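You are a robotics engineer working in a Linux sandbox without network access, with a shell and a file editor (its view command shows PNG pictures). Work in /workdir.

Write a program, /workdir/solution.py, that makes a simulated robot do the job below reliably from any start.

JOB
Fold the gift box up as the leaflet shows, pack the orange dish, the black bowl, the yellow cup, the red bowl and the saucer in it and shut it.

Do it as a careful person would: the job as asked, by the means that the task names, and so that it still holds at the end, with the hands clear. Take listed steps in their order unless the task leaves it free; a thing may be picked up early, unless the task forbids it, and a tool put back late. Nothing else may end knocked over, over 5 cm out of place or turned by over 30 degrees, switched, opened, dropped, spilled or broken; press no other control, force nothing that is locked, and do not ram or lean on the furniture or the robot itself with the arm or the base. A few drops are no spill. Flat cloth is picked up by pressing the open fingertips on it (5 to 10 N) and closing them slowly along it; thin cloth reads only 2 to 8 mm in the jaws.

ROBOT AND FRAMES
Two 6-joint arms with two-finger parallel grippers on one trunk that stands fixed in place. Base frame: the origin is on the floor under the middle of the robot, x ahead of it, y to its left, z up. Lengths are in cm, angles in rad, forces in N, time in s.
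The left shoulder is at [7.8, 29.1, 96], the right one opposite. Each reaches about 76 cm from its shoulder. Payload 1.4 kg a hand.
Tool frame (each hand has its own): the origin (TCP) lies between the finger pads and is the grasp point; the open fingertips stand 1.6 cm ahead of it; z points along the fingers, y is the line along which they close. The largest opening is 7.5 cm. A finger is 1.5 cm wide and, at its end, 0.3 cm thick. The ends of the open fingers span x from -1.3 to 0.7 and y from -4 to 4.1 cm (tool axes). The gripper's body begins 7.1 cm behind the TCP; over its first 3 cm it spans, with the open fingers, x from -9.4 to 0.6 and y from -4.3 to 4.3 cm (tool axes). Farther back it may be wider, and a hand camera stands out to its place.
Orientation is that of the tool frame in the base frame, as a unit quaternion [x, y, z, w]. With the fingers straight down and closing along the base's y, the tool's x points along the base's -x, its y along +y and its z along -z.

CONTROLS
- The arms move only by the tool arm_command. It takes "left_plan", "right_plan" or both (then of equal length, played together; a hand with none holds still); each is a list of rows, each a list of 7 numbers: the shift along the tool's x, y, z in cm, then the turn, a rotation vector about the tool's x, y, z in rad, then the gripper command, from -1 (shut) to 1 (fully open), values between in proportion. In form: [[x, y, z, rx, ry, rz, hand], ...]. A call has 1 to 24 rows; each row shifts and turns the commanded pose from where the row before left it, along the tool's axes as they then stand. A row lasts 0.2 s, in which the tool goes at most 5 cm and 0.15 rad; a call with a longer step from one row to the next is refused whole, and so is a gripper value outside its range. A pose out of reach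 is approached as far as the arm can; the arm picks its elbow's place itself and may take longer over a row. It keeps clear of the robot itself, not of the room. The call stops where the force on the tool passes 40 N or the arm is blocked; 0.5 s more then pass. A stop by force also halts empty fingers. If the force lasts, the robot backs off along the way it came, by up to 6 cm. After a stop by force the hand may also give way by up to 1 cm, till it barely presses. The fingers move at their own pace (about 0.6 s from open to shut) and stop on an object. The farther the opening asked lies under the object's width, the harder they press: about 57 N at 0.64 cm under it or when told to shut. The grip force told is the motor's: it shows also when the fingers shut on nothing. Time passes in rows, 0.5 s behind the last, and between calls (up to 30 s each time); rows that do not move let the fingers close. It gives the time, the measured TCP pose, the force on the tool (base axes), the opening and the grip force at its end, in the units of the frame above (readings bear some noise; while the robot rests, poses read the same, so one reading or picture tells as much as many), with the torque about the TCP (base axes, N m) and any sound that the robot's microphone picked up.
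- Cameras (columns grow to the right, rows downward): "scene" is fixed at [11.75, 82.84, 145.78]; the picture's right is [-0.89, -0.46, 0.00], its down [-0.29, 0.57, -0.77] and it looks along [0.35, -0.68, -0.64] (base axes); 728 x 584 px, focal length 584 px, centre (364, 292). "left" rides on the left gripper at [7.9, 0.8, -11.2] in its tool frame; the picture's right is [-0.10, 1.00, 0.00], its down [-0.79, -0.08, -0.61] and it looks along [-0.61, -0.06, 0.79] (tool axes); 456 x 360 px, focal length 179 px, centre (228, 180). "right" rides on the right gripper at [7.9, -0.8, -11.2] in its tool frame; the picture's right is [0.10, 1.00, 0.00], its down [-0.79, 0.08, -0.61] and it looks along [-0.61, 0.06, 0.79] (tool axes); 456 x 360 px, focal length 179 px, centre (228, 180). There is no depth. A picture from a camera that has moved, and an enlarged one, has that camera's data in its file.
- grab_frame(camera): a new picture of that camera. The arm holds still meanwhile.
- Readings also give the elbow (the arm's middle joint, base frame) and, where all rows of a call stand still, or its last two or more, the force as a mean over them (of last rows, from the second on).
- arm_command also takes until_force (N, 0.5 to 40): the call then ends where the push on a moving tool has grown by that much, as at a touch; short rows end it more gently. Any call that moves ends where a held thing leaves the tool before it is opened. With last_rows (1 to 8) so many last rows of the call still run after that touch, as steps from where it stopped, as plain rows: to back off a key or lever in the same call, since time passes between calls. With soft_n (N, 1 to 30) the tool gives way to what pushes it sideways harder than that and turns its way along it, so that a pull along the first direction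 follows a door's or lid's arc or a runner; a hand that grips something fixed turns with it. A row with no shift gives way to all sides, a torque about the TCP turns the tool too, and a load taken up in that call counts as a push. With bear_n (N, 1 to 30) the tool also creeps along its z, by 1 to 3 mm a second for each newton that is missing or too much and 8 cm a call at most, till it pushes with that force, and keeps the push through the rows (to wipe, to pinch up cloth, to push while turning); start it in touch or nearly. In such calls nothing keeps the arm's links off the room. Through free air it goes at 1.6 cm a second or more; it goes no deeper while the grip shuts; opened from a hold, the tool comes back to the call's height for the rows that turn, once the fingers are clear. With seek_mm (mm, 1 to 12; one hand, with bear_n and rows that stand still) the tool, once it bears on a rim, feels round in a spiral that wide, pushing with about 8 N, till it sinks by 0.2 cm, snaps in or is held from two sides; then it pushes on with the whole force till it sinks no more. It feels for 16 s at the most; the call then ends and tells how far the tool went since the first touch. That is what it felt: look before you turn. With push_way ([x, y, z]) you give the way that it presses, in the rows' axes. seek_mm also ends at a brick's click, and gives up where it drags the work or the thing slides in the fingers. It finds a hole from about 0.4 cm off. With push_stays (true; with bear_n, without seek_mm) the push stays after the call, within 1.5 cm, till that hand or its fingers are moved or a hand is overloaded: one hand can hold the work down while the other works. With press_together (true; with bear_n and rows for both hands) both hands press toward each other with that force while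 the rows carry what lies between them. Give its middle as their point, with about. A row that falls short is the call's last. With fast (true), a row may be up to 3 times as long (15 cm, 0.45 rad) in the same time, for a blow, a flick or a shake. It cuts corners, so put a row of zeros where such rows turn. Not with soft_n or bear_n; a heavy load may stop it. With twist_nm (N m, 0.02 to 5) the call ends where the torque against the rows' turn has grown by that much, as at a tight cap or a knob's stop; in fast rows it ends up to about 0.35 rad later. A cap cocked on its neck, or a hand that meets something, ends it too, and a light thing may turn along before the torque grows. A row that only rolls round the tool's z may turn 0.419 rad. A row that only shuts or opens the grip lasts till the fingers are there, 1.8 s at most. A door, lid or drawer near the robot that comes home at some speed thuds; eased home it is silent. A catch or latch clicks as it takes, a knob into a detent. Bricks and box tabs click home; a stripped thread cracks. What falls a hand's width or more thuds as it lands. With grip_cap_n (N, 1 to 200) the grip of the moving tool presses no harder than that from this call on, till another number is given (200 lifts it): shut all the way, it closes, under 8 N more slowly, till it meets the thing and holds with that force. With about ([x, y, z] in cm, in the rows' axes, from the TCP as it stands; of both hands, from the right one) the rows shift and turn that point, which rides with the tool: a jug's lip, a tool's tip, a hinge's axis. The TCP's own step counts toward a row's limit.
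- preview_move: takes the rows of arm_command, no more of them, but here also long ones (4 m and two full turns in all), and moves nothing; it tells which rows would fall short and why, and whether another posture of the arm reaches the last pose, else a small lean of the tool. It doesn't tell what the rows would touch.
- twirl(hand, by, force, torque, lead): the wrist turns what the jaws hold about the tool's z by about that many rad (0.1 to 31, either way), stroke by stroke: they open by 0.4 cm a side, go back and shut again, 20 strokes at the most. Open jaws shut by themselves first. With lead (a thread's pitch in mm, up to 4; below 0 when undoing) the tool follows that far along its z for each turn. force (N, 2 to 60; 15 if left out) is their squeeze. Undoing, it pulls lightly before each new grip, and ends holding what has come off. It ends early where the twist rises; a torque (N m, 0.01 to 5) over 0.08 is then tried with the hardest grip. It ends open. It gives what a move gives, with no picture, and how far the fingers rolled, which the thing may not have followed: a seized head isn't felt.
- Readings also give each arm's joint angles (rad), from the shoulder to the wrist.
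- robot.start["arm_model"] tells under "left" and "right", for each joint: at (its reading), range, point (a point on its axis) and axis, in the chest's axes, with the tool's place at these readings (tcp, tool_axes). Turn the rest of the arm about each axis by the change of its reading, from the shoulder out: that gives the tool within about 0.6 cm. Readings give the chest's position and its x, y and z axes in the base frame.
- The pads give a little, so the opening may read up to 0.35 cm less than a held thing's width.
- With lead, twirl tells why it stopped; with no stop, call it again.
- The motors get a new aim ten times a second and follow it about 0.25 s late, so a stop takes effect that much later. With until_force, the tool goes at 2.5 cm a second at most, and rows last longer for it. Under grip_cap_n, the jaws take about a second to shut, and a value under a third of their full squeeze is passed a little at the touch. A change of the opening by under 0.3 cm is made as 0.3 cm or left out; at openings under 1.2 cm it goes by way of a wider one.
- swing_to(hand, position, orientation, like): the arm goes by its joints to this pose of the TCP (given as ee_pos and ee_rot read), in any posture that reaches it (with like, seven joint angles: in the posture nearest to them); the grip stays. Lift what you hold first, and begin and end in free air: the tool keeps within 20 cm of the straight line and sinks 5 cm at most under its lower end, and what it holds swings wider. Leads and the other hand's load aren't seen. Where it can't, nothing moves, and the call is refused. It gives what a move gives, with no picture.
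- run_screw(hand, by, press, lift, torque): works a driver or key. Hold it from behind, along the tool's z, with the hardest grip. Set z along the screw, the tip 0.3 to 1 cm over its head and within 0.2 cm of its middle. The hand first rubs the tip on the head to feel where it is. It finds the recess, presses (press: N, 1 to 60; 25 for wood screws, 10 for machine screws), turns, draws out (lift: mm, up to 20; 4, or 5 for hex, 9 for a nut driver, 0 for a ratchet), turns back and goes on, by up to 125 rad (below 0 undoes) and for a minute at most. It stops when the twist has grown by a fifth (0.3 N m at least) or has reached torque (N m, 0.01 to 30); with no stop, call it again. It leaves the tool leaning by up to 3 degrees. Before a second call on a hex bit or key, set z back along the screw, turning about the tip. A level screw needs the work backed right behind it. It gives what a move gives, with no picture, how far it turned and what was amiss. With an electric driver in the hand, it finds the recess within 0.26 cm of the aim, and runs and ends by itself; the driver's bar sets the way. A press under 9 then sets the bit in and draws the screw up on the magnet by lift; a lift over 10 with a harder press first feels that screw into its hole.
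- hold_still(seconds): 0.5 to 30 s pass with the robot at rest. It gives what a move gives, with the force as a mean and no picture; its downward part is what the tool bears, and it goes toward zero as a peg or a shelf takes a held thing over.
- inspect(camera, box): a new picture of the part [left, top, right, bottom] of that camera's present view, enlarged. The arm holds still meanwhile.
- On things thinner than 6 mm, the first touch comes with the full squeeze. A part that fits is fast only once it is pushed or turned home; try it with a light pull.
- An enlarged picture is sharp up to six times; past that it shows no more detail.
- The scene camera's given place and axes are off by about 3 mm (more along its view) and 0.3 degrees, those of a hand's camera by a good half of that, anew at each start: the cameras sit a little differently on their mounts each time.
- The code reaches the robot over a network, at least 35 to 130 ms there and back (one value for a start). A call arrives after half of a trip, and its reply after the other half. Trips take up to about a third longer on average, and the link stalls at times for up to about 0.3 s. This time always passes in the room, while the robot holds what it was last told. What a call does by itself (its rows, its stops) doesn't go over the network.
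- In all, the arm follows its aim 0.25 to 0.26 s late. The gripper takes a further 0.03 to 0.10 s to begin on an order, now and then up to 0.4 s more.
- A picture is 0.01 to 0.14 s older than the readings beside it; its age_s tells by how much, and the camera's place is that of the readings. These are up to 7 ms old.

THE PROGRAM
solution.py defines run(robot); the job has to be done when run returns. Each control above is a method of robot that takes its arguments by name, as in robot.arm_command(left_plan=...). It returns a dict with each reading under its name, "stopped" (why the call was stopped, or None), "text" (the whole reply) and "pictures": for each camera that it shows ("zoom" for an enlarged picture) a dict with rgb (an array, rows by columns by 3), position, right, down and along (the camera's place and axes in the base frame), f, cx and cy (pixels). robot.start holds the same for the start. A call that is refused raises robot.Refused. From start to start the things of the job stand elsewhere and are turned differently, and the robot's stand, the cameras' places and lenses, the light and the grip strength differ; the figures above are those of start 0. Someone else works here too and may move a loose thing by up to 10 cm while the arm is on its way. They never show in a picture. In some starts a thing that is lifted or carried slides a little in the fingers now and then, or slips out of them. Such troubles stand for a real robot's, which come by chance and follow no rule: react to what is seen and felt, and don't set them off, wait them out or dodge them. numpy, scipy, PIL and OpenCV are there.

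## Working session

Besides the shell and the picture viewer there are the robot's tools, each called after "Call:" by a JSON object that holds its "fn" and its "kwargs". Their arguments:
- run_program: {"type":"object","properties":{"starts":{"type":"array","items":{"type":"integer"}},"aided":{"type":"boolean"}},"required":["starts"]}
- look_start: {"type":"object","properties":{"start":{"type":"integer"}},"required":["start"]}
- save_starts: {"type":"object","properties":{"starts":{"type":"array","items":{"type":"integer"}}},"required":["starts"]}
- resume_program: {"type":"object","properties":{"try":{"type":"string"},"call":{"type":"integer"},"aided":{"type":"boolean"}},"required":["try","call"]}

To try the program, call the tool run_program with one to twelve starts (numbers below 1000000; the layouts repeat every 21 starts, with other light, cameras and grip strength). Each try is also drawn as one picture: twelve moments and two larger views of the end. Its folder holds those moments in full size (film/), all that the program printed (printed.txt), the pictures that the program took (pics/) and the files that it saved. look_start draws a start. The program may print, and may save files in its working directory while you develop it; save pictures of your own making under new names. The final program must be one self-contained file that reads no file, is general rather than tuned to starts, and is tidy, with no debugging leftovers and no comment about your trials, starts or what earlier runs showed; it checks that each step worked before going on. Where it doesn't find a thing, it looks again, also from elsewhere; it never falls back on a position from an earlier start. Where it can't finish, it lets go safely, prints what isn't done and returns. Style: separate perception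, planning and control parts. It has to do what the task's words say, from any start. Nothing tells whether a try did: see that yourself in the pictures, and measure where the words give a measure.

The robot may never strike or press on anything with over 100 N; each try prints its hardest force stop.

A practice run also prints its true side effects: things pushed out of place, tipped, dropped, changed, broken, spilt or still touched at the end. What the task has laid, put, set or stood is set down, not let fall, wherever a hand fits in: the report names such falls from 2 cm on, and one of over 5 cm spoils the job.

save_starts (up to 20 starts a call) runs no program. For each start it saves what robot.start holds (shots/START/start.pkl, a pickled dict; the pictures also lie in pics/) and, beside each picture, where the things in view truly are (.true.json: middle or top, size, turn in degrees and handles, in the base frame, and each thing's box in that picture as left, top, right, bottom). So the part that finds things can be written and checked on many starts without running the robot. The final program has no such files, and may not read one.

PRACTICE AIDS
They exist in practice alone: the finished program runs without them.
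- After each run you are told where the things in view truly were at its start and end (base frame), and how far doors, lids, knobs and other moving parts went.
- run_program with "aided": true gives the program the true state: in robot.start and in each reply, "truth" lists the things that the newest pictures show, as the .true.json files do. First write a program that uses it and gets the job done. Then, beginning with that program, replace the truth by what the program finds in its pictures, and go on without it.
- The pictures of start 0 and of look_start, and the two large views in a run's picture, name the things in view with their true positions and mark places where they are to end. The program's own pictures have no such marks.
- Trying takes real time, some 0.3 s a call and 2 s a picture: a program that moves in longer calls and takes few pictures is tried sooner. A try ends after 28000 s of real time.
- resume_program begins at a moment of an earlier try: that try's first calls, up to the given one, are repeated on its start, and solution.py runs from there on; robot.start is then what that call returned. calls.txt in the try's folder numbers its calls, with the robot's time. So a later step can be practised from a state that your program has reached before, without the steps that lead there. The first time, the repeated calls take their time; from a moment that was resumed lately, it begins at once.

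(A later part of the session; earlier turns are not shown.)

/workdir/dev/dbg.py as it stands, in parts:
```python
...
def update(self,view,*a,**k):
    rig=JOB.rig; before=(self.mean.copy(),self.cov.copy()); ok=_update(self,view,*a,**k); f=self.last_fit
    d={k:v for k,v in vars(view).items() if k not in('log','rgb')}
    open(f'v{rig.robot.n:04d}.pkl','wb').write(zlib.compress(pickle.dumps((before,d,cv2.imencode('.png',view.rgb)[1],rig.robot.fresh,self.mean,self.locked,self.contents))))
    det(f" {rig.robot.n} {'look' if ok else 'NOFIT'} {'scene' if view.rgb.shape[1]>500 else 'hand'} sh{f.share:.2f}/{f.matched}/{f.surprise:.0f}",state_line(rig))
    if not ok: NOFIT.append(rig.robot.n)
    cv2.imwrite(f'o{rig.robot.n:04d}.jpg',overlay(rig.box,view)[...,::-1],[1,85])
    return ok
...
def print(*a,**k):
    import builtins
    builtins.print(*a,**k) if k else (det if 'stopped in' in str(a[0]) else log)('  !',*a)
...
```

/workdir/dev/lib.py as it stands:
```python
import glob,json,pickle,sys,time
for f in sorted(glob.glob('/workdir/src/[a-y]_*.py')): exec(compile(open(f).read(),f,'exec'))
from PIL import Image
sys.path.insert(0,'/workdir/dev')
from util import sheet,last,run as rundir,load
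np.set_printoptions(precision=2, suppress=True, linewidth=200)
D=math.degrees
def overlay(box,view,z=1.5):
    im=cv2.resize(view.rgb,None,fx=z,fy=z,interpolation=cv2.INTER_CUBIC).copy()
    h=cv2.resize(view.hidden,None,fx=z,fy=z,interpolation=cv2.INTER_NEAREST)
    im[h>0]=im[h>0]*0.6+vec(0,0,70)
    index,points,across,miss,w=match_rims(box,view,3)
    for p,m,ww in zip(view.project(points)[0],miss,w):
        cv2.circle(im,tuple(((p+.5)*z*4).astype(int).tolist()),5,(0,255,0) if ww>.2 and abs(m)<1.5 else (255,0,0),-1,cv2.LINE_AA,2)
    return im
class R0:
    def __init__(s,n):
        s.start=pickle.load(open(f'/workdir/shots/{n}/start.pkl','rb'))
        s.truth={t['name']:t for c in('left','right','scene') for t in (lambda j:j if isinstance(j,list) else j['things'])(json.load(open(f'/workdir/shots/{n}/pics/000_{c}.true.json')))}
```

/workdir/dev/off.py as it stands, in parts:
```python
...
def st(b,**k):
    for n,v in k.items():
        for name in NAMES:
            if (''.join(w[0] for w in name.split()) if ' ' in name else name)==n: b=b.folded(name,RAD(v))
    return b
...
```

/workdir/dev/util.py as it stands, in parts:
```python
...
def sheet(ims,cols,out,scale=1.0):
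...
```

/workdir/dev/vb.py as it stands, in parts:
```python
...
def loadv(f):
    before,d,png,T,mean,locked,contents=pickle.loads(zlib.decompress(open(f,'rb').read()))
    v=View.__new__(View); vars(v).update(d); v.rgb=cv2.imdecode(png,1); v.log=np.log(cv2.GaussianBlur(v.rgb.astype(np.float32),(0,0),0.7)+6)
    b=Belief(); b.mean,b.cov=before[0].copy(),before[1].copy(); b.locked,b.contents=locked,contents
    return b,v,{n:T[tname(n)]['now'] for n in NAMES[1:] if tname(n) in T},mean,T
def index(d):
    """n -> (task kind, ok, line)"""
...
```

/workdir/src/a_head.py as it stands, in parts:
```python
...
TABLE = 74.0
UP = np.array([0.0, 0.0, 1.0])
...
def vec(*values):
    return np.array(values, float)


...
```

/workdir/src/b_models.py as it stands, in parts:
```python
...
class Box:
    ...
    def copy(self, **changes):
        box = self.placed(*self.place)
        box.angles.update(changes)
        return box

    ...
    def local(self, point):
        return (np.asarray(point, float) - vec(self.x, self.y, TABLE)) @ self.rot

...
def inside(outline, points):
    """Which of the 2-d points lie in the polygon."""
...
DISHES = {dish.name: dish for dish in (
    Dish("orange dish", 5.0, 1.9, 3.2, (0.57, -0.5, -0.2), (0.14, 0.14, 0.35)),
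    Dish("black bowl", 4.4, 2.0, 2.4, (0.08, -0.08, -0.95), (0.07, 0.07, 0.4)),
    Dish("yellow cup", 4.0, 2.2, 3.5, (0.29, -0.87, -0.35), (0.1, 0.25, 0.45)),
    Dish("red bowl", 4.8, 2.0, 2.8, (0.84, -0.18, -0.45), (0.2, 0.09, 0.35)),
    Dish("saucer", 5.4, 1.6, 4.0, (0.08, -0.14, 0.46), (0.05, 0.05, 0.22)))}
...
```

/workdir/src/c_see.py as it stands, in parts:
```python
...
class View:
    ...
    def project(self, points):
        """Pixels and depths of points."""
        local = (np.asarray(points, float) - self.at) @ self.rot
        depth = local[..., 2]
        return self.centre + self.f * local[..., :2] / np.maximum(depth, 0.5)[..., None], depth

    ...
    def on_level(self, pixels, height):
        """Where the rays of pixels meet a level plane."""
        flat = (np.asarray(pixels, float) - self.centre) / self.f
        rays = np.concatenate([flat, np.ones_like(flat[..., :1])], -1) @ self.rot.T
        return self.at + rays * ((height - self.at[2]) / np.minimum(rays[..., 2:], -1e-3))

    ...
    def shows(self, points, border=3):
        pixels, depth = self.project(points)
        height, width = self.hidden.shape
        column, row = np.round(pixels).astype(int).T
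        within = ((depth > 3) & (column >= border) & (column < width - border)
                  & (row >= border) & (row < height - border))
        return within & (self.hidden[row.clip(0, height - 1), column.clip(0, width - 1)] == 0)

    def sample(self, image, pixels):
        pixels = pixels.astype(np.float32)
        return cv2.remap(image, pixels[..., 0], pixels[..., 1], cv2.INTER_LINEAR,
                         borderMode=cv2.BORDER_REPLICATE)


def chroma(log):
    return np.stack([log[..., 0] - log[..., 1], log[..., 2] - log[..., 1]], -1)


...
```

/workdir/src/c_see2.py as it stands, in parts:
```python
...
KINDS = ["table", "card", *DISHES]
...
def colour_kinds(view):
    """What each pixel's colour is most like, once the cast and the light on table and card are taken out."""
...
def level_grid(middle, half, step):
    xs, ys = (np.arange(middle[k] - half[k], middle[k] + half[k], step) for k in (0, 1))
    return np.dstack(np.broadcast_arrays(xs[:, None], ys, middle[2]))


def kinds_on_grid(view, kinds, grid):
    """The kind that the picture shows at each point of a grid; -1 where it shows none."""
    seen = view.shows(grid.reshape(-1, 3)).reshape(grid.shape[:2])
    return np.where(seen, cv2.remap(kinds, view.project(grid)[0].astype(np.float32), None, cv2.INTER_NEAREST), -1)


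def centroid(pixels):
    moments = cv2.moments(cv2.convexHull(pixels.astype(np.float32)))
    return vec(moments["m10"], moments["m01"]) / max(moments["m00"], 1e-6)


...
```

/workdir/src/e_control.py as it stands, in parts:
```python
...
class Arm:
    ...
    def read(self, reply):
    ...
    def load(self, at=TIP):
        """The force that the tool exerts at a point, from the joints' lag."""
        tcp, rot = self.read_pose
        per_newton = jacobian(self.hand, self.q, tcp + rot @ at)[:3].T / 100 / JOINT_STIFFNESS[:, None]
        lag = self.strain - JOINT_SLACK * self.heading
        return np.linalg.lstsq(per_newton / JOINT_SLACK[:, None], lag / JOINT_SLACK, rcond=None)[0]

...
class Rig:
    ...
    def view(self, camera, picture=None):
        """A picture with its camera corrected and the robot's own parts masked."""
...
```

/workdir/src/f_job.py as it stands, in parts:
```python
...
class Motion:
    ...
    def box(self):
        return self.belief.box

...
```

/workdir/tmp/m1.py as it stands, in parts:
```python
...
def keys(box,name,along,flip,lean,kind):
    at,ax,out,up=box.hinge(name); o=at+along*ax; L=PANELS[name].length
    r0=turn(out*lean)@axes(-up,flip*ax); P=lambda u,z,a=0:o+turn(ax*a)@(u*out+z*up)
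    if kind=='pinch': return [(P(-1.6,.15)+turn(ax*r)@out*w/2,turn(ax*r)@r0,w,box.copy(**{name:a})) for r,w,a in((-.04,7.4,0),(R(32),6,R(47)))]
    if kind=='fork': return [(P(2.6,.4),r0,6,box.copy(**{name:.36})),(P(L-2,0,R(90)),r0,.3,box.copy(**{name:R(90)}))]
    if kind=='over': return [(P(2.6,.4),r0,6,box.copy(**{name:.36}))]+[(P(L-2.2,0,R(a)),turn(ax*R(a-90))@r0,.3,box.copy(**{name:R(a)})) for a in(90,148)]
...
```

View /workdir/tmp/a.jpg

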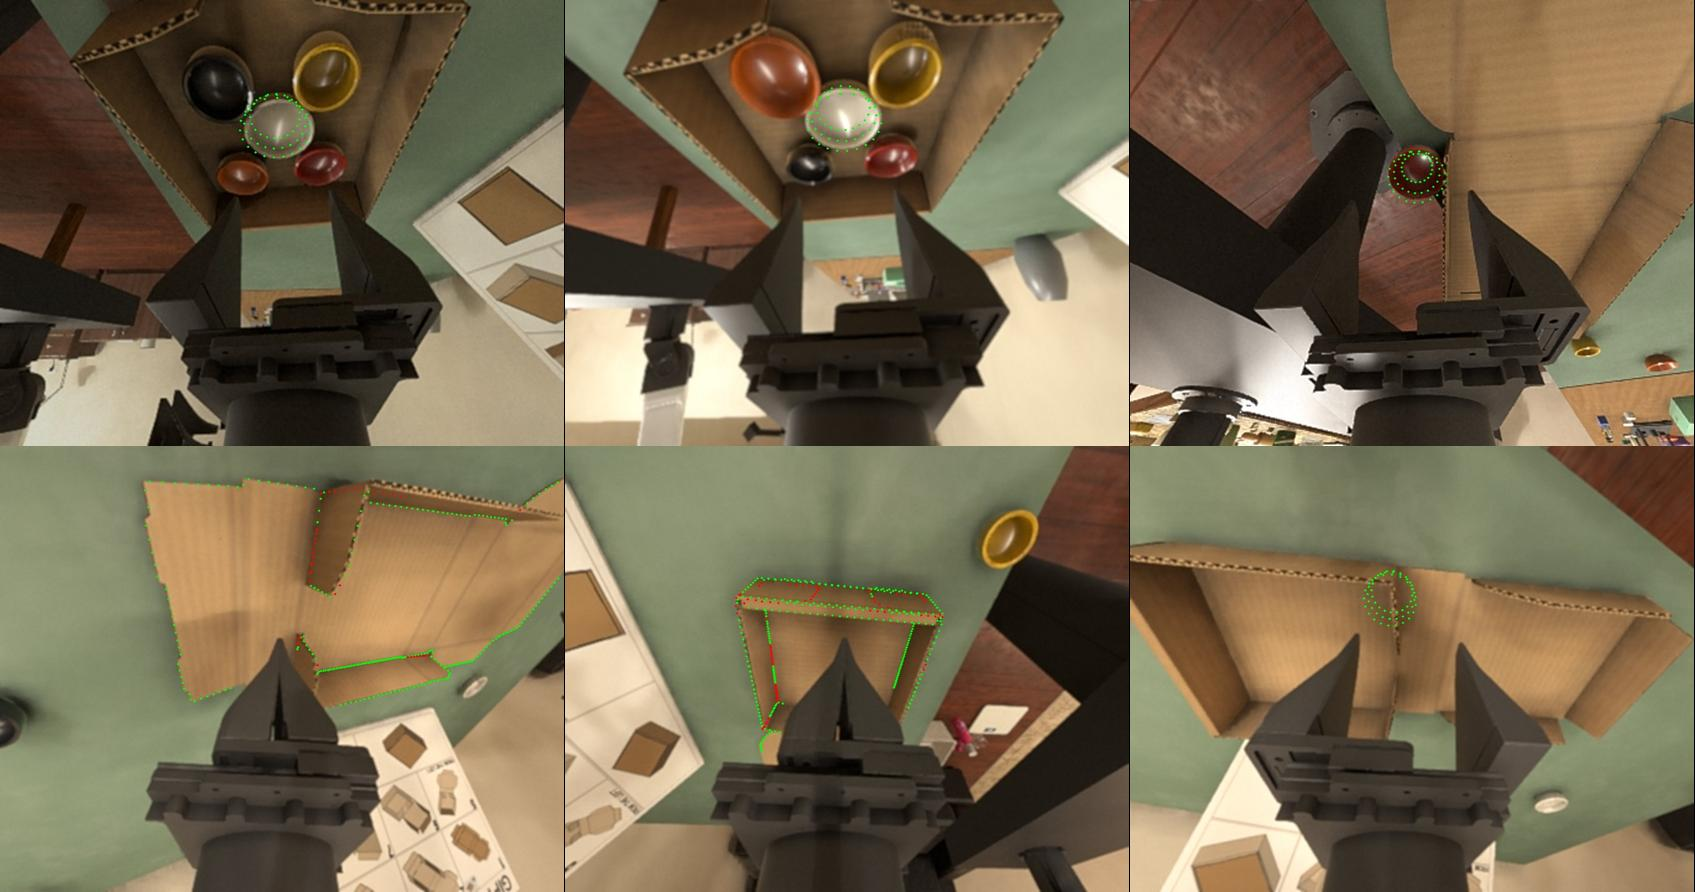

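```bash
cd /workdir && cat src/c_see.py; cat dev/vb.py
```

```text
# ======================================================================================
# Perception: the box, and the errors of arms and cameras
# ======================================================================================

def rim_samples(spacing=0.6):
    """Points on the panels' rims: panel, place, outward normal, and the crease they lie on."""
    rows = []
    loops = [(name, panel.outline, 1) for name, panel in PANELS.items()]
    loops += [("floor", np.array(slot), -1) for slot in SLOTS]
    for name, outline, sense in loops:
        for a, b in zip(outline, np.roll(outline, -1, 0)):
            length = np.linalg.norm(b - a)
            count = int(length / spacing)
            normal = vec(b[1] - a[1], a[0] - b[0]) / length
            if inside(outline, ((a + b) / 2 + 0.02 * normal)[None])[0] == (sense > 0):
                normal = -normal
            for i in range(count):
                point = a + (b - a) * (i + 0.5) / count
                beyond = (point + 0.05 * normal)[None]
                crease = 0
                for other, panel in PANELS.items():
                    if other != name and sense > 0 and inside(panel.outline, beyond)[0]:
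                        crease = max(NAMES.index(other), NAMES.index(name))
                rows.append((NAMES.index(name), *point, 0, *normal, 0, crease))
    rows = np.array(rows)
    return rows[:, 0].astype(int), rows[:, 1:4], rows[:, 4:7], rows[:, 7].astype(int)


RIM_PANEL, RIM_POINT, RIM_NORMAL, RIM_CREASE = rim_samples()


def carried_by(name):
    """Indices of a panel and of all that hang on it."""
    group = [name]
    for other, panel in PANELS.items():
        if panel.parent in group:
            group.append(other)
    return [NAMES.index(n) for n in group]


CARRIED = {name: np.isin(np.arange(len(NAMES)), carried_by(name)) for name in NAMES}
CHAINS = ["front wall", "wall top", "inner wall"], ["back wall", "lid"]
CARD_CHROMA = vec(0.27, -0.38)      # log(R / G) and log(B / G) of brown card in white light


class View:
    """A picture with its camera, whose pose is corrected by a small twist about a pivot."""

    def __init__(self, picture, pivot, twist_per_state):
        self.rgb = np.asarray(picture["rgb"])
        self.log = np.log(cv2.GaussianBlur(self.rgb.astype(np.float32), (0, 0), 0.7) + 6)
        self.given_at = np.array(picture["position"], float)
        self.given_rot = axes(picture["along"], picture["right"])
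        self.f = float(picture["f"])
        self.centre = vec(picture["cx"], picture["cy"]) - 0.5
        self.pivot = pivot
        self.twist_per_state = twist_per_state
        self.hidden = np.zeros(self.rgb.shape[:2], np.uint8)
        self.card = CARD_CHROMA

    def correct(self, state):
        twist = self.twist_per_state @ state
        spin = turn(twist[3:])
        self.rot = spin @ self.given_rot
        self.moved_pivot = self.pivot + twist[:3]
        self.at = self.moved_pivot + spin @ (self.given_at - self.pivot)

    def project(self, points):
        """Pixels and depths of points."""
        local = (np.asarray(points, float) - self.at) @ self.rot
        depth = local[..., 2]
        return self.centre + self.f * local[..., :2] / np.maximum(depth, 0.5)[..., None], depth

    def scale(self, box):
        """Pixels to the centimetre at the box."""
        return self.f / np.linalg.norm(self.at - box.point(UP))

    def on_level(self, pixels, height):
        """Where the rays of pixels meet a level plane."""
        flat = (np.asarray(pixels, float) - self.centre) / self.f
        rays = np.concatenate([flat, np.ones_like(flat[..., :1])], -1) @ self.rot.T
        return self.at + rays * ((height - self.at[2]) / np.minimum(rays[..., 2:], -1e-3))

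    def hide(self, hull, grow):
        """Marks what a convex body covers."""
        pixels, depth = self.project(hull)
        if depth.min() > 1.0:
            outline = cv2.convexHull(np.clip(pixels, -5000, 5000).astype(np.int32))
            cv2.fillConvexPoly(self.hidden, outline, 1)
            cv2.polylines(self.hidden, [outline], True, 1, max(1, int(2 * grow * self.f / depth.mean())))

    def shows(self, points, border=3):
        pixels, depth = self.project(points)
        height, width = self.hidden.shape
        column, row = np.round(pixels).astype(int).T
        within = ((depth > 3) & (column >= border) & (column < width - border)
                  & (row >= border) & (row < height - border))
        return within & (self.hidden[row.clip(0, height - 1), column.clip(0, width - 1)] == 0)

    def sample(self, image, pixels):
        pixels = pixels.astype(np.float32)
        return cv2.remap(image, pixels[..., 0], pixels[..., 1], cv2.INTER_LINEAR,
                         borderMode=cv2.BORDER_REPLICATE)


def chroma(log):
    return np.stack([log[..., 0] - log[..., 1], log[..., 2] - log[..., 1]], -1)


def card_likeness(log, card):
    off = chroma(log) - card
    along = off @ unit(card)
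    across = off @ unit((card[1], -card[0]))
    return np.exp(-0.5 * ((along / 0.2) ** 2 + (across / 0.09) ** 2))


def rough_card_likeness(log):
    """The same for card under any light."""
    off = chroma(log) - CARD_CHROMA
    along, across = off @ unit(CARD_CHROMA), off @ unit((CARD_CHROMA[1], -CARD_CHROMA[0]))
    return np.exp(-0.5 * ((along / 0.2) ** 2 + (across / 0.11) ** 2))


def visible_rims(box, view, wanted=None):
    """The rim points on the faces that the camera sees: index, place and normal in the picture."""
    frames = box.frames()
    rots = np.array([frames[n][0] for n in NAMES])
    shifts = np.array([frames[n][1] for n in NAMES])
    folded = np.array([True] + [abs(box.angles[n]) > 0.6 for n in NAMES[1:]])
    keep = folded[RIM_CREASE] if wanted is None else folded[RIM_CREASE] & wanted[RIM_PANEL]
    index = np.flatnonzero(keep)
    rot = rots[RIM_PANEL[index]]
    points = np.einsum("nij,nj->ni", rot, RIM_POINT[index]) + shifts[RIM_PANEL[index]]
    normals = np.einsum("nij,nj->ni", rot, RIM_NORMAL[index])
    sight = view.at - points
    facing = np.einsum("ni,ni->n", sight, rot[:, :, 2]) / np.linalg.norm(sight, axis=1)
    points = points + np.sign(facing)[:, None] * rot[:, :, 2] * CARD / 2
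    concave = (RIM_CREASE[index] > 0) & (facing > 0)
    points = points - concave[:, None] * normals * CARD / 2
    good = view.shows(points) & (np.abs(facing) > 0.1)
    for k, name in enumerate(NAMES):
        eye = (view.at - shifts[k]) @ rots[k]
        spot = (points - 0.1 * normals - shifts[k]) @ rots[k]
        behind = good & (spot[:, 2] * np.sign(eye[2]) < -0.05) & (RIM_PANEL[index] != k)
        if behind.any():
            part = (spot[behind, 2] / (spot[behind, 2] - eye[2]))[:, None]
            good[behind] = ~inside(PANELS[name].outline, (spot[behind] * (1 - part) + eye * part)[:, :2])
    index, points, normals, rot = index[good], points[good], normals[good], rot[good]
    pixels = view.project(points)[0]
    along = view.project(points + 0.1 * np.cross(rot[:, :, 2], normals))[0] - pixels
    across = np.stack([along[:, 1], -along[:, 0]], 1) / (np.linalg.norm(along, axis=1)[:, None] + 1e-9)
    outward = view.project(points + 0.1 * normals)[0] - pixels
    across *= np.sign(np.einsum("ni,ni->n", across, outward))[:, None]
    return index, points, pixels, across


def edge_strength(view, pixels, across, reach):
    """How much each place on the normals looks like the end of a card face, within +-reach px."""
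    steps = np.arange(-reach - 3, reach + 4)
    line = pixels[:, None] + steps[None, :, None] * across[:, None]
    along = np.stack([across[:, 1], -across[:, 0]], 1)[:, None]
    log = sum(view.sample(view.log, line + k * along) for k in (-1.5, 0, 1.5)) / 3
    step = log[:, 4:-2] - log[:, 2:-4]
    contrast = np.abs(step.mean(2)) + np.linalg.norm(chroma(step), axis=2)
    strength = card_likeness(log[:, :-6], view.card) * contrast / (contrast + 0.25)
    return strength * (view.sample(view.hidden, line[:, 3:-3]) == 0)


def learn_card_colour(box, view):
    """Takes the card's colour in this picture from where the box should be."""
    _, _, pixels, across = visible_rims(box, view)
    if len(pixels) > 10:
        log = view.sample(view.log, pixels[:, None] - across[:, None] * vec(4, 9, 15)[:, None])
        log = log.reshape(-1, 3)
        colours = chroma(log)[np.linalg.norm(chroma(log) - CARD_CHROMA, axis=1) < 0.28]
        if len(colours) > 20:
            view.card = np.median(colours, 0)


def match_rims(box, view, reach, wanted=None):
    """Pairs rim points with edges in the picture: index, point, normal, miss (px) and weight."""
    index, points, pixels, across = visible_rims(box, view, wanted)
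    if len(index) == 0:
        return index, points, across, np.zeros(0), np.zeros(0)
    strength = edge_strength(view, pixels, across, reach + 1)
    middle = strength[:, 1:-1]
    peaks = middle * (middle >= strength[:, :-2]) * (middle >= strength[:, 2:])
    offsets = np.arange(-reach, reach + 1)
    best = (peaks * np.exp(-0.5 * (offsets / reach) ** 2)).argmax(1)
    rows = np.arange(len(index))
    low, top, high = (strength[rows, best + k] for k in range(3))
    miss = offsets[best] + np.clip(0.5 * (high - low) / (2 * top - low - high + 1e-6), -0.5, 0.5)
    weight = np.clip((peaks[rows, best] - 0.12) / 0.3, 0, 1) * np.where(RIM_CREASE[index] > 0, 0.3, 1)
    return index, points, across, miss, weight


def rim_support(box, view, wanted, slack):
    """Evidence for a state of the box: rim points within a slack of edges count for it, the others against."""
    index, _, pixels, across = visible_rims(box, view, wanted)
    if len(index) == 0:
        return 0.0
    reach = int(np.clip(round(slack * view.scale(box)), 1, 8))
    strength = edge_strength(view, pixels, across, reach).max(1)
    return float(((np.minimum(strength, 0.6) - 0.2) * np.where(RIM_CREASE[index], 0.3, 1)).sum())


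def card_or_table(view):
    """For each pixel 1 where it shows card, -1 where it shows the green table, and else 0."""
    table = chroma(view.log)[..., 0] < view.card[0] - 0.33
    return ((card_likeness(view.log, view.card) > 0.4).astype(np.float32) - table) * (view.hidden == 0)


def silhouette(box, view):
    mask = np.zeros(view.hidden.shape, np.uint8)
    for name, (rot, shift) in box.frames().items():
        cv2.fillPoly(mask, [view.project(PANELS[name].outline @ rot[:, :2].T + shift)[0].round().astype(np.int32)], 1)
    return mask


def misfit_area(box, view):
    """The square centimetres of card seen clearly beside the box's silhouette, and of table seen within it."""
    mask, kinds, scale = silhouette(box, view), card_or_table(view), view.scale(box)
    beside, within = (cv2.distanceTransform(part, cv2.DIST_L2, 3) / scale for part in (1 - mask, mask))
    return (((kinds > 0) & (beside > 0.4) & (beside < 3)).sum() + ((kinds < 0) & (within > 0.4)).sum()) / scale ** 2


def silhouette_points(box, view):
    """Points that should look like card (+1), and points of the table round it that shouldn't (-1)."""
    card = card_points(box)[::4]
    grid = np.array(list(itertools.product(np.arange(-19, 19.1, 1.5), np.arange(-25, 40, 1.5), [0])))
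    table = grid @ box.rot.T + box.point((0, 0, 0))
    table = table[cKDTree(card[:, :2]).query(table[:, :2])[0] < 5]
    free = np.ones(len(table), bool)
    for name, (rot, shift) in box.frames().items():
        eye, spot = (view.at - shift) @ rot, (table - shift) @ rot
        part = (spot[:, 2] / (spot[:, 2] - eye[2]))[:, None]
        free &= ~inside(PANELS[name].outline, (spot * (1 - part) + eye * part)[:, :2])
    return np.vstack([card, table[free]]), np.repeat([1.0, -1.0], [len(card), free.sum()])


def silhouette_scores(box, view, points, signs, likeness, changes):
    """How well the card's silhouette fits, for many twists of the camera with shifts of the box."""
    spins = Rotation.from_rotvec(changes[:, 3:6]).as_matrix()
    yaws = Rotation.from_rotvec(changes[:, 8:9] * UP).as_matrix()
    middle = box.point((0, 0, 0))
    centres = middle + changes[:, 6:9] * vec(1, 1, 0) - view.moved_pivot - changes[:, :3]
    moved = ((points - middle) @ yaws.swapaxes(1, 2) + centres[:, None]) @ spins + view.moved_pivot
    pixels, depth = view.project(moved)
    values = cv2.remap(likeness, *pixels.astype(np.float32).transpose(2, 0, 1), cv2.INTER_NEAREST) * (depth > 3)
    return (values * signs + 0.5 * (values == 0)).sum(1)


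class Fit:
    """An estimate from one picture, with its distance from the prior and the rim points that bear it out."""

    def __init__(self, mean, cov, surprise, index, found):
        self.mean, self.cov, self.surprise, self.index, self.found = mean, cov, surprise, index, found

    def judge(self, box, view, suspects):
        """Rates the fit, and tells which panels are astray in it and which it shows clearly."""
        cut, misfit = RIM_CREASE[self.index] == 0, misfit_area(box, view)
        visible, matched, borne = (np.bincount(RIM_PANEL[self.index[part]], minlength=len(NAMES))
                                   for part in (cut, cut & self.found, self.found))
        self.matched, self.share = matched.sum(), matched.sum() / (visible.sum() + 3)
        self.merit = 3 * matched.sum() - 2 * visible.sum() - self.surprise - 2 * misfit
        self.astray = [name for name in NAMES[1:] if name in suspects and misfit > 8
                       or matched[CARRIED[name]].sum() < 0.55 * visible[CARRIED[name]].sum() - 3]
        in_view = view.shows(card_points(box))
        self.seen = {name for name, part in CARRIED.items() if name not in self.astray
                     and borne[part].sum() >= 8 and in_view[part[CARD_PANEL]].mean() > 0.33}


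class Belief:
    """Joint estimate, with covariance, of the box and of the errors of arms and scene camera.

    An arm's part holds joint offsets (6), a shift (3), sag under its own weight (3), give under
    load (6) and a local remainder (6) that fades as the arm moves on.
    """

    ARM = {"left": slice(0, 24), "right": slice(24, 48)}
    SCENE = slice(48, 54)
    INDEX = {name: 54 + i for i, name in enumerate(["x", "y", "yaw"] + NAMES[1:])}
    LOCAL_SPREAD = np.repeat([0.13, 0.004], 3)

    def __init__(self):
        arm = np.concatenate([[0.01] * 3, [0.05] * 3, [1.0] * 3, [0.02] * 3, [0.06] * 6, self.LOCAL_SPREAD])
        spread = np.concatenate([arm, arm, [0.35] * 3, [0.005] * 3, [9, 10, 0.35], [0.003] * 14])
        self.mean = np.zeros(len(spread))
        self.mean[self.INDEX["x"]] = 43.0       # the box is first looked for in front of the robot
        self.cov = np.diag(spread ** 2)
        self.locked, self.contents = False, {}
        self.unseen = set()                     # creases that have changed since a picture showed them
        for part in self.ARM.values():
            self.mean[part][12:18] = 0.1
            self.tie_shift_to_offsets(part)

    def tie_shift_to_offsets(self, part):
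        """The readings place a downward tool to about a centimetre, whatever its turn's error."""
        hand = "left" if part.start == 0 else "right"
        q = inverse(hand, vec(40, 15 * HANDS[hand], TABLE + 8), np.diag([-1.0, 1, -1]))
        rows = self.arm_twist(hand, q, np.zeros(6))[:3]
        gain = self.cov @ rows.T @ np.linalg.inv(rows @ self.cov @ rows.T + 0.7 ** 2 * np.eye(3))
        self.cov = self.cov - gain @ rows @ self.cov

    def arm_twist(self, hand, q, strain):
        """The matrix that gives, from the state, the twist of the true tool from the read one."""
        tcp, rot, (shoulder, elbow, pitch, wrist) = arm_chain(hand, q)
        jac = jacobian(hand, q, tcp)
        out = rz(-HANDS[hand] * q[0])[:, 0]
        levers = vec((pitch + 0.5 * elbow - 1.5 * shoulder) @ out / 50 - 1, (pitch - elbow) @ out / 25 - 1,
                     (wrist + 3 * rot[:, 2] - pitch) @ out / 10)
        matrix = np.zeros((6, len(self.mean)))
        matrix[:, self.ARM[hand]] = np.hstack([jac, np.eye(6, 3), jac[:, 1:4] * levers, -jac * strain, np.eye(6)])
        return matrix

    def arm_moved(self, hand, joint_change):
        local = np.arange(self.ARM[hand].stop - 6, self.ARM[hand].stop)
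        keep = math.exp(-np.linalg.norm(joint_change * vec(2, 2, 2, 1, 1, 0.5)) / 1.0)
        self.mean[local] *= keep
        self.cov[local] *= keep
        self.cov[:, local] *= keep
        self.cov[local, local] += (1 - keep ** 2) * self.LOCAL_SPREAD ** 2

    @property
    def box(self):
        value = {name: float(self.mean[i]) for name, i in self.INDEX.items()}
        return Box(value.pop("x"), value.pop("y"), value.pop("yaw"), value, self.locked, self.contents)

    def spread(self, name):
        index = [self.INDEX[crease] for crease in creases_of(name)]
        return math.sqrt(self.cov[np.ix_(index, index)].sum())

    def unsure(self):
        return [name for name in NAMES[1:] if name != "wall top" and self.spread(name) > 0.06]

    def expect(self, name, value, spread):
        """Starts a quantity anew from a guess."""
        i = self.INDEX[name]
        self.mean[i], self.cov[i], self.cov[:, i] = value, 0, 0
        self.cov[i, i] = spread ** 2

    def expect_angles(self, box, spreads):
        for name, spread in spreads.items():
            self.expect(name, box.angles[name], spread)

    def loosen(self, name, spread):
        self.cov[self.INDEX[name], self.INDEX[name]] += spread ** 2

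    def loosen_place(self, shift):
        for name, spread in (("x", shift), ("y", shift), ("yaw", shift / 12)):
            self.loosen(name, spread)

    def slid(self, place):
        """The box has been taken to about a place."""
        for name, value, spread in zip(("x", "y", "yaw"), place, (1.0, 1.0, 0.08)):
            self.expect(name, value, spread)

    def lock(self):
        """The tabs have clicked home, which squares the sides and the front ears."""
        self.locked = True
        for side, part in itertools.product(("near", "far"), ("side", "front ear")):
            self.expect(f"{side} {part}", 89 * DEG, 1.5 * DEG)

    def search(self, view, seed=0):
        """Moves the estimate to where the card's silhouette fits the picture, however far that is."""
        view.correct(self.mean)
        box, generator = self.box, np.random.default_rng(seed)
        points, signs = silhouette_points(box, view)
        likeness = np.tanh(2 * np.log(rough_card_likeness(view.log) / 0.25 + 1e-3)) * (view.hidden == 0)
        rows = np.vstack([view.twist_per_state, np.eye(len(self.mean))[[self.INDEX[k] for k in ("x", "y", "yaw")]]])
        prior = rows @ self.cov @ rows.T + 1e-10 * np.eye(9)
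        root, mean, cov = np.linalg.cholesky(prior), np.zeros(9), 2.5 * np.eye(9)
        for count in (1200, 500, 400, 300, 300, 300, 300):
            draws = generator.multivariate_normal(mean, cov, count)
            scores = silhouette_scores(box, view, points, signs, likeness.astype(np.float32), draws @ root.T)
            best = draws[np.argsort(dot(draws, draws) - scores)[:35]]
            mean, cov = best.mean(0), 1.2 * np.cov(best.T) + 0.1 * cov
        self.mean = self.mean + self.cov @ rows.T @ np.linalg.solve(prior, root @ mean)

    def rim_rows(self, box, view, span, wanted):
        """Linearised equations from a view, the visible rim points and which of them lie on edges."""
        reach = int(np.clip(span * view.scale(box), 2, 40))
        index, points, across, miss, weight = match_rims(box, view, reach, wanted)
        pixels, depth = view.project(points)
        lateral = dot(across, pixels - view.centre)
        grad = np.column_stack([view.f * across, -lateral]) / depth[:, None] @ view.rot.T
        rows = np.hstack([-grad, np.cross(grad, points - view.moved_pivot)]) @ view.twist_per_state
        rows[:, self.INDEX["x"]], rows[:, self.INDEX["y"]] = grad[:, 0], grad[:, 1]
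        rows[:, self.INDEX["yaw"]] = np.cross(points - box.point(UP), grad)[:, 2]
        frames = box.frames()
        for name in NAMES[1:]:
            rot, shift = frames[name]
            moment = np.cross(points - rot @ PANELS[name].hinge - shift, grad) @ (rot @ PANELS[name].axis)
            rows[:, self.INDEX[name]] = moment * CARRIED[name][RIM_PANEL[index]]
        noise = np.hypot(0.5, 0.06 * view.f / depth)
        found = (weight > np.where(RIM_CREASE[index], 0.15, 0.3)) & (np.abs(miss) < 2.5 * noise)
        return rows / noise[:, None], miss / noise, weight, np.maximum(1, 0.3 * reach / noise), index, found

    def fit(self, view, prior, span, wanted=None):
        """Draws the model onto the edges that lie within span cm of it."""
        precision = np.linalg.inv(self.cov)
        spans = [span]
        while spans[-1] > 0.26:
            spans.append(max(0.25, spans[-1] * 0.75))
        for span in [spans[0]] + spans + [0.25]:
            view.correct(self.mean)
            rows, miss, weight, width, index, found = self.rim_rows(self.box, view, span, wanted)
            step = np.zeros(len(prior))
            for _ in range(3):
                trust = 0.25 * weight * np.minimum(width, 3) / (width ** 2 + (miss - rows @ step) ** 2)
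                normal = (rows.T * trust) @ rows + precision
                step = np.linalg.solve(normal, (rows.T * trust) @ miss + precision @ (prior - self.mean))
            self.mean = self.mean + step
        view.correct(self.mean)
        cov = np.linalg.inv(normal)
        return Fit(self.mean, (cov + cov.T) / 2, (self.mean - prior) @ precision @ (self.mean - prior), index, found)

    def scan(self, view, names, known):
        """Tries the angles of one crease, or of two in a row, and takes the best supported."""
        box, kinds, gap = self.box, card_or_table(view), 0.25 * len(names)
        grids = [np.arange(-0.1, 1.65 if name == "front wall" else 2.2,
                           gap / max(4.0, PANELS[name].length * {"back wall": 3, "front wall": 1.7}.get(name, 1)))
                 for name in names]
        shapes = [box.copy(**dict(zip(names, angles))) for angles in itertools.product(*grids)]
        scores = np.array([0.5 * cv2.sumElems(kinds * silhouette(shape, view))[0] / view.scale(box) ** 2
                           - sum(2 * math.log1p(((shape.angles[name] - box.angles[name]) / self.spread(name)) ** 2 / 4)
                                 for name in names) for shape in shapes])
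        best = max(np.argsort(-scores)[:130],
                   key=lambda k: scores[k] + rim_support(shapes[k], view, CARRIED[names[0]] & known, 0.6 * gap))
        for name in names:
            self.mean[self.INDEX[name]] = shapes[best].angles[name]

    def attempt(self, view, prior, span, tried):
        """Fits the panels whose angles are known, then finds the others, unless that fit has been tried before."""
        unsure = self.unsure()

        def known():
            return ~np.any([CARRIED[name] for name in unsure] + [np.zeros(len(NAMES), bool)], 0)

        view.correct(self.mean)
        learn_card_colour(self.box, view)
        fit = self.fit(view, prior, span, known())
        marks = view.project(card_points(self.box)[CARD_PANEL == 0])[0]
        if any(np.abs(marks - other).mean() < 0.1 * view.scale(self.box) for other in tried):
            return None
        tried.append(marks)
        if unsure:
            while unsure:
                names = [unsure.pop(0)]
                if names == ["front wall"] and "inner wall" in unsure:
                    names.append(unsure.pop(unsure.index("inner wall")))
                self.scan(view, names, known())
            fit = self.fit(view, prior, 0.5)
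        fit.judge(self.box, view, self.unseen)
        return fit

    def best_fit(self, view):
        """The best of some fits from several beginnings; the belief is left as it was."""
        prior, fits, tried = self.mean, [], []
        for seed, span in enumerate((0.8, 0.8, 1.3, 0.5)):
            self.mean = prior.copy()
            if seed:
                self.search(view, seed)
            if fit := self.attempt(view, prior, span, tried):
                fits.append(fit)
                if fit.share > 0.88 and fit.surprise < 25 and (seed or fit.matched > 120):
                    break
        self.mean = prior
        return max(fits, key=lambda fit: fit.merit)

    def guessing(self, box, spreads):
        """A copy of the belief in which some creases start anew from those of a box."""
        other = copy.deepcopy(self)
        other.expect_angles(box, spreads)
        return other

    def doubting(self, astray):
        """A copy of the belief in which the creases that could have led some panels astray are all but unknown."""
        other = copy.deepcopy(self)
        for name in astray:
            for crease in next((chain for chain in CHAINS if name in chain), [name][PANELS[name].parent in astray:]):
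                if not (self.locked and crease in CHAINS[0]):
                    other.expect(crease, *((25 * DEG, 15 * DEG) if crease == "wall top" else (self.box.angles[crease], 40 * DEG)))
        return other

    def update(self, view, guesses=(), least_share=0.7):
        """Takes in a picture, under the best of some guesses; where it doesn't show the box, nothing changes."""
        priors = [self.guessing(*guess) for guess in guesses] or [self]
        fit, prior = max(((prior.best_fit(view), prior) for prior in priors), key=lambda pair: pair[0].merit)
        if fit.astray and fit.matched >= 30:
            other = prior.doubting(fit.astray).best_fit(view)
            if other.merit > fit.merit + 20:
                fit = other
        good = fit.matched >= 30 and fit.share >= least_share and fit.surprise < 80
        self.last_fit = fit
        if good:
            self.mean, self.cov = fit.mean, fit.cov
            self.unseen -= fit.seen
        view.correct(self.mean)
        return good

    def find_again(self, view):
        """Takes in a picture that shows the box clearly, though some way from where it was believed to be."""
        before = self.mean.copy(), self.cov.copy()
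        self.loosen_place(5.0)
        if self.update(view, (), 0.8) and self.last_fit.matched >= 70:
            return True
        self.mean, self.cov = before
        view.correct(self.mean)
        return False
exec(open('/workdir/dev/off.py').read())
import re,os
def tname(n): return 'gift box '+n.replace('near','left').replace('far','right').replace('wing','lid wing').replace('flap','lid flap')
def loadv(f):
    before,d,png,T,mean,locked,contents=pickle.loads(zlib.decompress(open(f,'rb').read()))
    v=View.__new__(View); vars(v).update(d); v.rgb=cv2.imdecode(png,1); v.log=np.log(cv2.GaussianBlur(v.rgb.astype(np.float32),(0,0),0.7)+6)
    b=Belief(); b.mean,b.cov=before[0].copy(),before[1].copy(); b.locked,b.contents=locked,contents
    return b,v,{n:T[tname(n)]['now'] for n in NAMES[1:] if tname(n) in T},mean,T
def index(d):
    """n -> (task kind, ok, line)"""
    out={};kind='';head=0
    for l in open(d+'/detail.txt'):
        if l.startswith('##'): kind=l.split()[2]; head=int(l.split()[1]); moved=False
        if re.match(r'\s+\d+ [lr] at',l): last=int(l.split()[0])
        m=re.match(r' (\d+) (look|NOFIT) (\w+)',l)
        if m: out.setdefault(int(m[1]),[kind,False,m[3],head]); out[int(m[1])][1]|=m[2]=='look'
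    return out
```

```bash
cd /workdir && cat dev/off.py; python3 - <<'E'
import pickle,zlib,sys
exec(open('/workdir/dev/vb.py').read())
b,v,tr,mean,T=loadv('runs/078_start3/v0369.pkl')
print({k:T[k] for k in T if 'cup' in k}); print(vars(v).keys())
E
```

```text
exec(open('/workdir/dev/lib.py').read())
RAD=math.radians
def st(b,**k):
    for n,v in k.items():
        for name in NAMES:
            if (''.join(w[0] for w in name.split()) if ' ' in name else name)==n: b=b.folded(name,RAD(v))
    return b
def sty(w): return w and (w.hand,[x if isinstance(x,str) else round(float(x),2) for x in w.style if np.ndim(x)==0],w.holder and (np.round(w.holder.style[0],1),np.degrees(w.holder.style[1]).round(),round(D(w.holder.style[2]))))
def fmap(pl,op,b,places):
    best={h:np.full(len(places.rows),-9.) for h in HANDS}
    for w in pl.ways(op,b):
        m=pl.way_margin(w,places); ok=np.flatnonzero(m>np.maximum(0,best[w.hand]))
        if len(ok):
            sub=Places(places.rows[ok])
            for g in w.goals:
                for q in sub.postures(w.hand,g): m[ok]=np.minimum(m[ok],platform_margin(arm_balls(w.hand,q,g.opening)))
        best[w.hand]=np.maximum(best[w.hand],m)
    return best
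XS=np.arange(32,55,3); YS=np.arange(12,-25,-4); YAWS=(-30,-15,0,15,30)
def showmaps(pl,ops):
    places=Places([(x,y,RAD(a)) for x in XS for a in YAWS for y in YS])
    maps=[]
    for op,b in ops:
        m=fmap(pl,op,b,places); maps.append((f'{type(op).__name__} {op.name} {D(op.peak):.0f}',m))
    return maps
def pr(tag,l,r=None):
    print(tag)
    ch=np.where(l>.3,np.where(r>.3,'B','L'),np.where(r>.3,'R',np.where(np.maximum(l,r)>0,'+','.'))) if r is not None else l
    for x,row in zip(XS,ch.reshape(len(XS),len(YAWS),-1)): print(x,' '.join(''.join(c) for c in row))
import types,zlib
_m=sys.modules.setdefault('sol',types.ModuleType('sol'))
for _k,_v in list(globals().items()):
    if isinstance(_v,type): setattr(_m,_k,_v)
def state(run,n): return pickle.loads(zlib.decompress(open(glob.glob(f'/workdir/runs/{run:03d}_*/s{n}.pkl')[0],'rb').read()))[2]
DN=['orange dish','black bowl','yellow cup','red bowl','saucer']
def firsts():
    out=pickle.load(open('/workdir/tmp/first.pkl','rb'))
    for views,b,oks in out.values():
        for v in views: v.log=np.log(cv2.GaussianBlur(v.rgb.astype(np.float32), (0, 0), 0.7) + 6)
    return out
{'yellow cup': {'name': 'yellow cup', 'centre': [30.9, -13.8, 75.1], 'size': [4.0, 4.0, 2.2], 'yaw': 87.0, 'tilt': 0, 'foot_top_z': [74.0, 76.2]}}
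dict_keys(['given_at', 'given_rot', 'f', 'centre', 'pivot', 'twist_per_state', 'hidden', 'card', 'rot', 'moved_pivot', 'at', 'rgb', 'log'])
```

```bash
cd /workdir && cat > tmp/db.py <<'E'
exec(open('/workdir/dev/vb.py').read())
import sys
def cands(view,kinds,dish,around,half,K=3):
    step, rim = 0.3, 16
    grid = level_grid(around + 0.85 * dish.height * UP, np.add(half, rim * step), step)
    shown, own = kinds_on_grid(view, kinds, grid), KINDS.index(dish.name)
    offsets = np.arange(-rim, rim + 1) * step
    beyond = np.hypot(offsets[:, None], offsets) - dish.radius
    disc, ring = (mask.astype(np.float32) / mask.sum() for mask in (beyond < -0.15, np.abs(beyond - 1.3) < 0.5))
    f=lambda im,k: cv2.filter2D(1.0*im,-1,k)[rim:-rim,rim:-rim]
    fill,rown,roth,runk=f(shown==own,disc),f(shown==own,ring),f((shown>1)&(shown!=own),ring),f(shown<0,ring)
    scores=fill-rown
    pixels = np.argwhere(cv2.medianBlur(np.uint8((kinds == own) & (view.hidden == 0)), 3))[:, ::-1]
    G=grid[rim:-rim, rim:-rim]; out=[]
    for k in range(K):
        i=np.unravel_index(scores.argmax(),scores.shape)
        if scores[i]<0.2: break
        centre=G[i]-0.85*dish.height*UP; c0=centre
        scores=np.where(np.linalg.norm(G-G[i],axis=-1)<4,-9,scores)
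        for _ in range(3):
            halo = cv2.convexHull(view.project(centre + dish.points * vec(1.25, 1.25, 1))[0].astype(np.float32))
            blob = pixels[inside(halo[:, 0], pixels)]
            if len(blob) > 20 and view.shows(centre + dish.points).all():
                found, modelled = view.on_level([centroid(blob), centroid(view.project(centre + dish.points)[0])],centre[2] + dish.height)
                centre = centre + found - modelled
        out.append((centre,c0,fill[i],rown[i],roth[i],runk[i],*outline(view,dish,centre),view.f/np.linalg.norm(view.at-centre)))
    return out
def outline(view,dish,centre):
    pixels,depth=view.project(centre+dish.points)
    mid=pixels.mean(0); a=np.arange(32)*math.pi/16; normals=np.column_stack([np.cos(a),np.sin(a)])
    hull=cv2.convexHull(pixels.astype(np.float32))[:,0]
    rimp=hull[(hull@normals.T).argmax(0)]
    reach=int(np.clip(round(0.3*view.f/depth.mean()),1,6))
    line=rimp[:,None]+np.arange(-reach-1,reach+2)[None,:,None]*normals[:,None]
    log=view.sample(view.log,line); st=log[:,2:]-log[:,:-2]
    con=(np.abs(st.mean(2))+np.linalg.norm(chroma(st),axis=2)).max(1)
    return [(con>t).mean() for t in (0.1,0.15,0.25,0.4)]
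rows=[]
part=int(sys.argv[1])
for d in sorted(glob.glob('/workdir/runs/078_*'))[part::2]:
    last={}
    for k,f in enumerate(sorted(glob.glob(d+'/v*.pkl'))):
        before,dd,png,T,mean,locked,contents=pickle.loads(zlib.decompress(open(f,'rb').read()))
        last.update({n:T[n] for n in DISHES if n in T})
        if k%4 and not (len(contents)>=4): continue
        b,v,tr,mean,T=loadv(f); b.mean=mean; kinds=colour_kinds(v)
        for n,dish in DISHES.items():
            t=np.array(last[n]['centre']) if n in last else vec(0,0,0)
            whole=bool(n in T and v.shows(vec(*t[:2],TABLE)+dish.points).all())
            cs=cands(v,kinds,dish,vec(48,0,TABLE),(30,62),4)
            rows.append((f,n,t,n in T,whole,cs,b.box.local(t)))
pickle.dump(rows,open(f'/workdir/tmp/db{part}.pkl','wb'))
E
export OMP_NUM_THREADS=1; time (python3 tmp/db.py 0 & python3 tmp/db.py 1; wait)
cat > tmp/dbr.py <<'E'
import pickle,numpy as np
np.set_printoptions(precision=2,suppress=True,linewidth=200)
R=pickle.load(open('/workdir/tmp/db0.pkl','rb'))+pickle.load(open('/workdir/tmp/db1.pkl','rb'))
for name in ['orange dish','black bowl','yellow cup','red bowl','saucer']:
    T=[];F=[]
    for f,n,t,inT,whole,cs,loc in R:
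        if n!=name: continue
        for c in cs:
            e=np.linalg.norm(c[0][:2]-t[:2])
            if not 24<c[0][0]<80: continue
            if e<2.0 and whole: T.append([e,*c[2:]])
            elif e>5: F.append([e,*c[2:]])
    T,F=np.array(T),np.array(F)
    print(name,len(T),len(F),'whole',sum(r[4] for r in R if r[1]==name))
    print(' T p5 ',np.percentile(T,5,0)); print(' T p50',np.percentile(T,50,0)); print(' T p95',np.percentile(T,95,0)); print(' F p50',np.percentile(F,50,0)); print(' F p95',np.percentile(F,95,0))
    for tag,fn in (('old',lambda X:X[:,1]-2*X[:,2]-X[:,3]-.45*X[:,4]),('new',lambda X:(X[:,1]-X[:,2])*X[:,6]),('new2',lambda X:(X[:,1]-X[:,2])*X[:,7]),('new3',lambda X:(X[:,1]-2*X[:,2]-.3*X[:,3]-.3*X[:,4])*X[:,6])):
        print('  ',tag,[(t,round((fn(T)>t).mean(),2),int((fn(F)>t).sum())) for t in (.3,.45,.6)].__repr__().replace('np.float64',''))
E
python3 tmp/dbr.py
```

```text
orange dish 314 1093 whole 379
 T p5  [ 0.08  0.49  0.    0.   -0.    0.69  0.59  0.53  0.25  3.31]
 T p50 [0.35 0.85 0.02 0.32 0.   1.   1.   1.   0.88 5.71]
 T p95 [1.73 0.94 0.08 0.52 0.2  1.   1.   1.   1.   9.89]
 F p50 [33.47  0.83  0.25  0.17  0.21  0.53  0.38  0.25  0.19  4.99]
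 F p95 [71.2   1.    0.53  0.46  0.44  0.91  0.75  0.59  0.47 10.07]
   old [(0.3, (0.79), 57), (0.45, (0.54), 21), (0.6, (0.3), 4)]
   new [(0.3, (0.93), 208), (0.45, (0.86), 41), (0.6, (0.82), 4)]
   new2 [(0.3, (0.88), 72), (0.45, (0.84), 16), (0.6, (0.77), 2)]
   new3 [(0.3, (0.87), 28), (0.45, (0.82), 3), (0.6, (0.7), 0)]
black bowl 231 1475 whole 340
 T p5  [ 0.08  0.62 -0.   -0.   -0.    0.97  0.91  0.75  0.45  2.87]
 T p50 [0.31 0.78 0.   0.16 0.   1.   1.   1.   0.91 5.1 ]
 T p95 [1.12 0.89 0.   0.44 0.15 1.   1.   1.   1.   9.75]
 F p50 [48.31  0.85  0.18  0.06  0.33  0.53  0.41  0.28  0.12  3.71]
 F p95 [94.12  1.    0.53  0.47  0.72  0.94  0.84  0.69  0.5   7.92]
   old [(0.3, (0.9), 258), (0.45, (0.76), 79), (0.6, (0.48), 13)]
   new [(0.3, (0.99), 464), (0.45, (0.96), 187), (0.6, (0.93), 47)]
   new2 [(0.3, (0.98), 264), (0.45, (0.94), 60), (0.6, (0.9), 4)]
   new3 [(0.3, (0.96), 70), (0.45, (0.95), 10), (0.6, (0.85), 0)]
yellow cup 306 1672 whole 389
 T p5  [ 0.09  0.66  0.   -0.   -0.    0.88  0.82  0.63  0.41  3.01]
 T p50 [0.39 0.87 0.03 0.09 0.   1.   1.   1.   0.94 4.99]
 T p95 [1.35 0.94 0.18 0.34 0.19 1.   1.   1.   1.   9.71]
 F p50 [17.81  0.68  0.12  0.04  0.    0.62  0.5   0.38  0.22  5.14]
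 F p95 [59.39  0.99  0.45  0.35  0.46  0.94  0.84  0.75  0.62  9.84]
   old [(0.3, (0.9), 470), (0.45, (0.79), 182), (0.6, (0.5), 47)]
   new [(0.3, (0.97), 569), (0.45, (0.93), 226), (0.6, (0.9), 42)]
   new2 [(0.3, (0.96), 393), (0.45, (0.92), 111), (0.6, (0.88), 16)]
   new3 [(0.3, (0.93), 210), (0.45, (0.88), 46), (0.6, (0.71), 11)]
red bowl 292 271 whole 355
 T p5  [ 0.1   0.42  0.    0.02 -0.    0.72  0.62  0.53  0.44  3.08]
 T p50 [0.39 0.93 0.   0.31 0.   1.   1.   1.   0.97 5.42]
 T p95 [1.69 0.97 0.13 0.64 0.19 1.   1.   1.   1.   9.9 ]
 F p50 [46.28  0.69  0.18  0.32  0.25  0.34  0.19  0.09  0.    5.91]
 F p95 [89.12  0.99  0.52  0.74  0.44  0.8   0.64  0.5   0.38  8.6 ]
   old [(0.3, (0.78), 1), (0.45, (0.65), 0), (0.6, (0.47), 0)]
   new [(0.3, (0.92), 18), (0.45, (0.85), 5), (0.6, (0.8), 1)]
   new2 [(0.3, (0.88), 3), (0.45, (0.83), 1), (0.6, (0.79), 1)]
   new3 [(0.3, (0.85), 1), (0.45, (0.8), 0), (0.6, (0.76), 0)]
saucer 255 2782 whole 386
 T p5  [ 0.09  0.98 -0.   -0.   -0.    0.97  0.94  0.8   0.44  2.69]
 T p50 [0.37 1.   0.   0.42 0.   1.   1.   1.   1.   5.43]
 T p95 [1.49 1.   0.06 0.56 0.17 1.   1.   1.   1.   9.8 ]
 F p50 [37.32  0.97  0.38  0.    0.26  0.47  0.41  0.31  0.22  3.91]
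 F p95 [72.3   1.    0.58  0.26  0.5   0.75  0.69  0.62  0.5   9.26]
   old [(0.3, (0.98), 267), (0.45, (0.88), 39), (0.6, (0.36), 2)]
   new [(0.3, (1.0), 642), (0.45, (0.99), 122), (0.6, (0.97), 9)]
   new2 [(0.3, (1.0), 398), (0.45, (0.99), 64), (0.6, (0.96), 2)]
   new3 [(0.3, (0.99), 37), (0.45, (0.97), 2), (0.6, (0.97), 0)]
real	4m27.244s
user	7m27.989s
sys	0m14.174s
```

```bash
cd /workdir && cat > tmp/dbs.py <<'E'
exec(open('/workdir/dev/vb.py').read())
sys.path.insert(0,'/workdir/dev'); from util import sheet
R=pickle.load(open('/workdir/tmp/db0.pkl','rb'))+pickle.load(open('/workdir/tmp/db1.pkl','rb'))
sc=lambda c:(c[2]-1.3*c[3])*c[8]**2
F=[];M=[]
for f,n,t,inT,whole,cs,loc in R:
    best=0
    for c in cs:
        e=np.linalg.norm(c[0][:2]-t[:2])
        if not 24<c[0][0]<80: continue
        if e>5 and sc(c)>0.4: F.append((sc(c),f,n,c))
        if e<2: best=max(best,sc(c))
    if whole and best<0.4 and min([c[-1] for c in cs]+[9])>3: M.append((best,f,n,(vec(*t[:2],TABLE),)))
F.sort(key=lambda r:-r[0]); print(len(F),[(round(float(r[0]),2),r[2][0]) for r in F]); print(len(M))
def crop(r):
    b,v,*_=loadv(r[1]); p,d=v.project(r[3][0]+UP); h=int(6*v.f/d)
    im=cv2.copyMakeBorder(v.rgb,200,200,200,200,0); x,y=(p+200).astype(int)
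    im=cv2.resize(im[y-h:y+h,x-h:x+h],(160,160),interpolation=cv2.INTER_CUBIC).copy()
    cv2.putText(im,f'{r[2][0]}{r[0]:.2f}',(2,14),0,.5,(255,255,255),1); cv2.circle(im,(80,80),2,(0,255,0),-1); return im
rng=np.random.default_rng(0)
sheet([crop(r) for r in F[:20]]+[crop(M[i]) for i in rng.permutation(len(M))[:30]],10,'/workdir/tmp/a.jpg')
E
python3 tmp/dbs.py
```

```text
51 [(0.85, 'y'), (0.76, 'y'), (0.66, 'y'), (0.64, 'y'), (0.62, 'y'), (0.61, 'y'), (0.61, 's'), (0.6, 'y'), (0.57, 'y'), (0.54, 'y'), (0.53, 'b'), (0.52, 'o'), (0.52, 'r'), (0.51, 'y'), (0.49, 'y'), (0.48, 's'), (0.48, 'y'), (0.47, 'y'), (0.47, 'y'), (0.46, 'o'), (0.46, 'y'), (0.46, 'y'), (0.46, 'o'), (0.46, 'y'), (0.46, 'b'), (0.45, 'y'), (0.45, 'y'), (0.45, 'y'), (0.45, 'b'), (0.44, 'b'), (0.44, 'y'), (0.44, 'y'), (0.43, 'y'), (0.43, 's'), (0.43, 'o'), (0.43, 'y'), (0.43, 'y'), (0.43, 'b'), (0.42, 'y'), (0.42, 'y'), (0.42, 'y'), (0.42, 'y'), (0.42, 's'), (0.41, 's'), (0.4, 'b'), (0.4, 'y'), (0.4, 's'), (0.4, 'y'), (0.4, 'y'), (0.4, 'y'), (0.4, 'y')]
425
```

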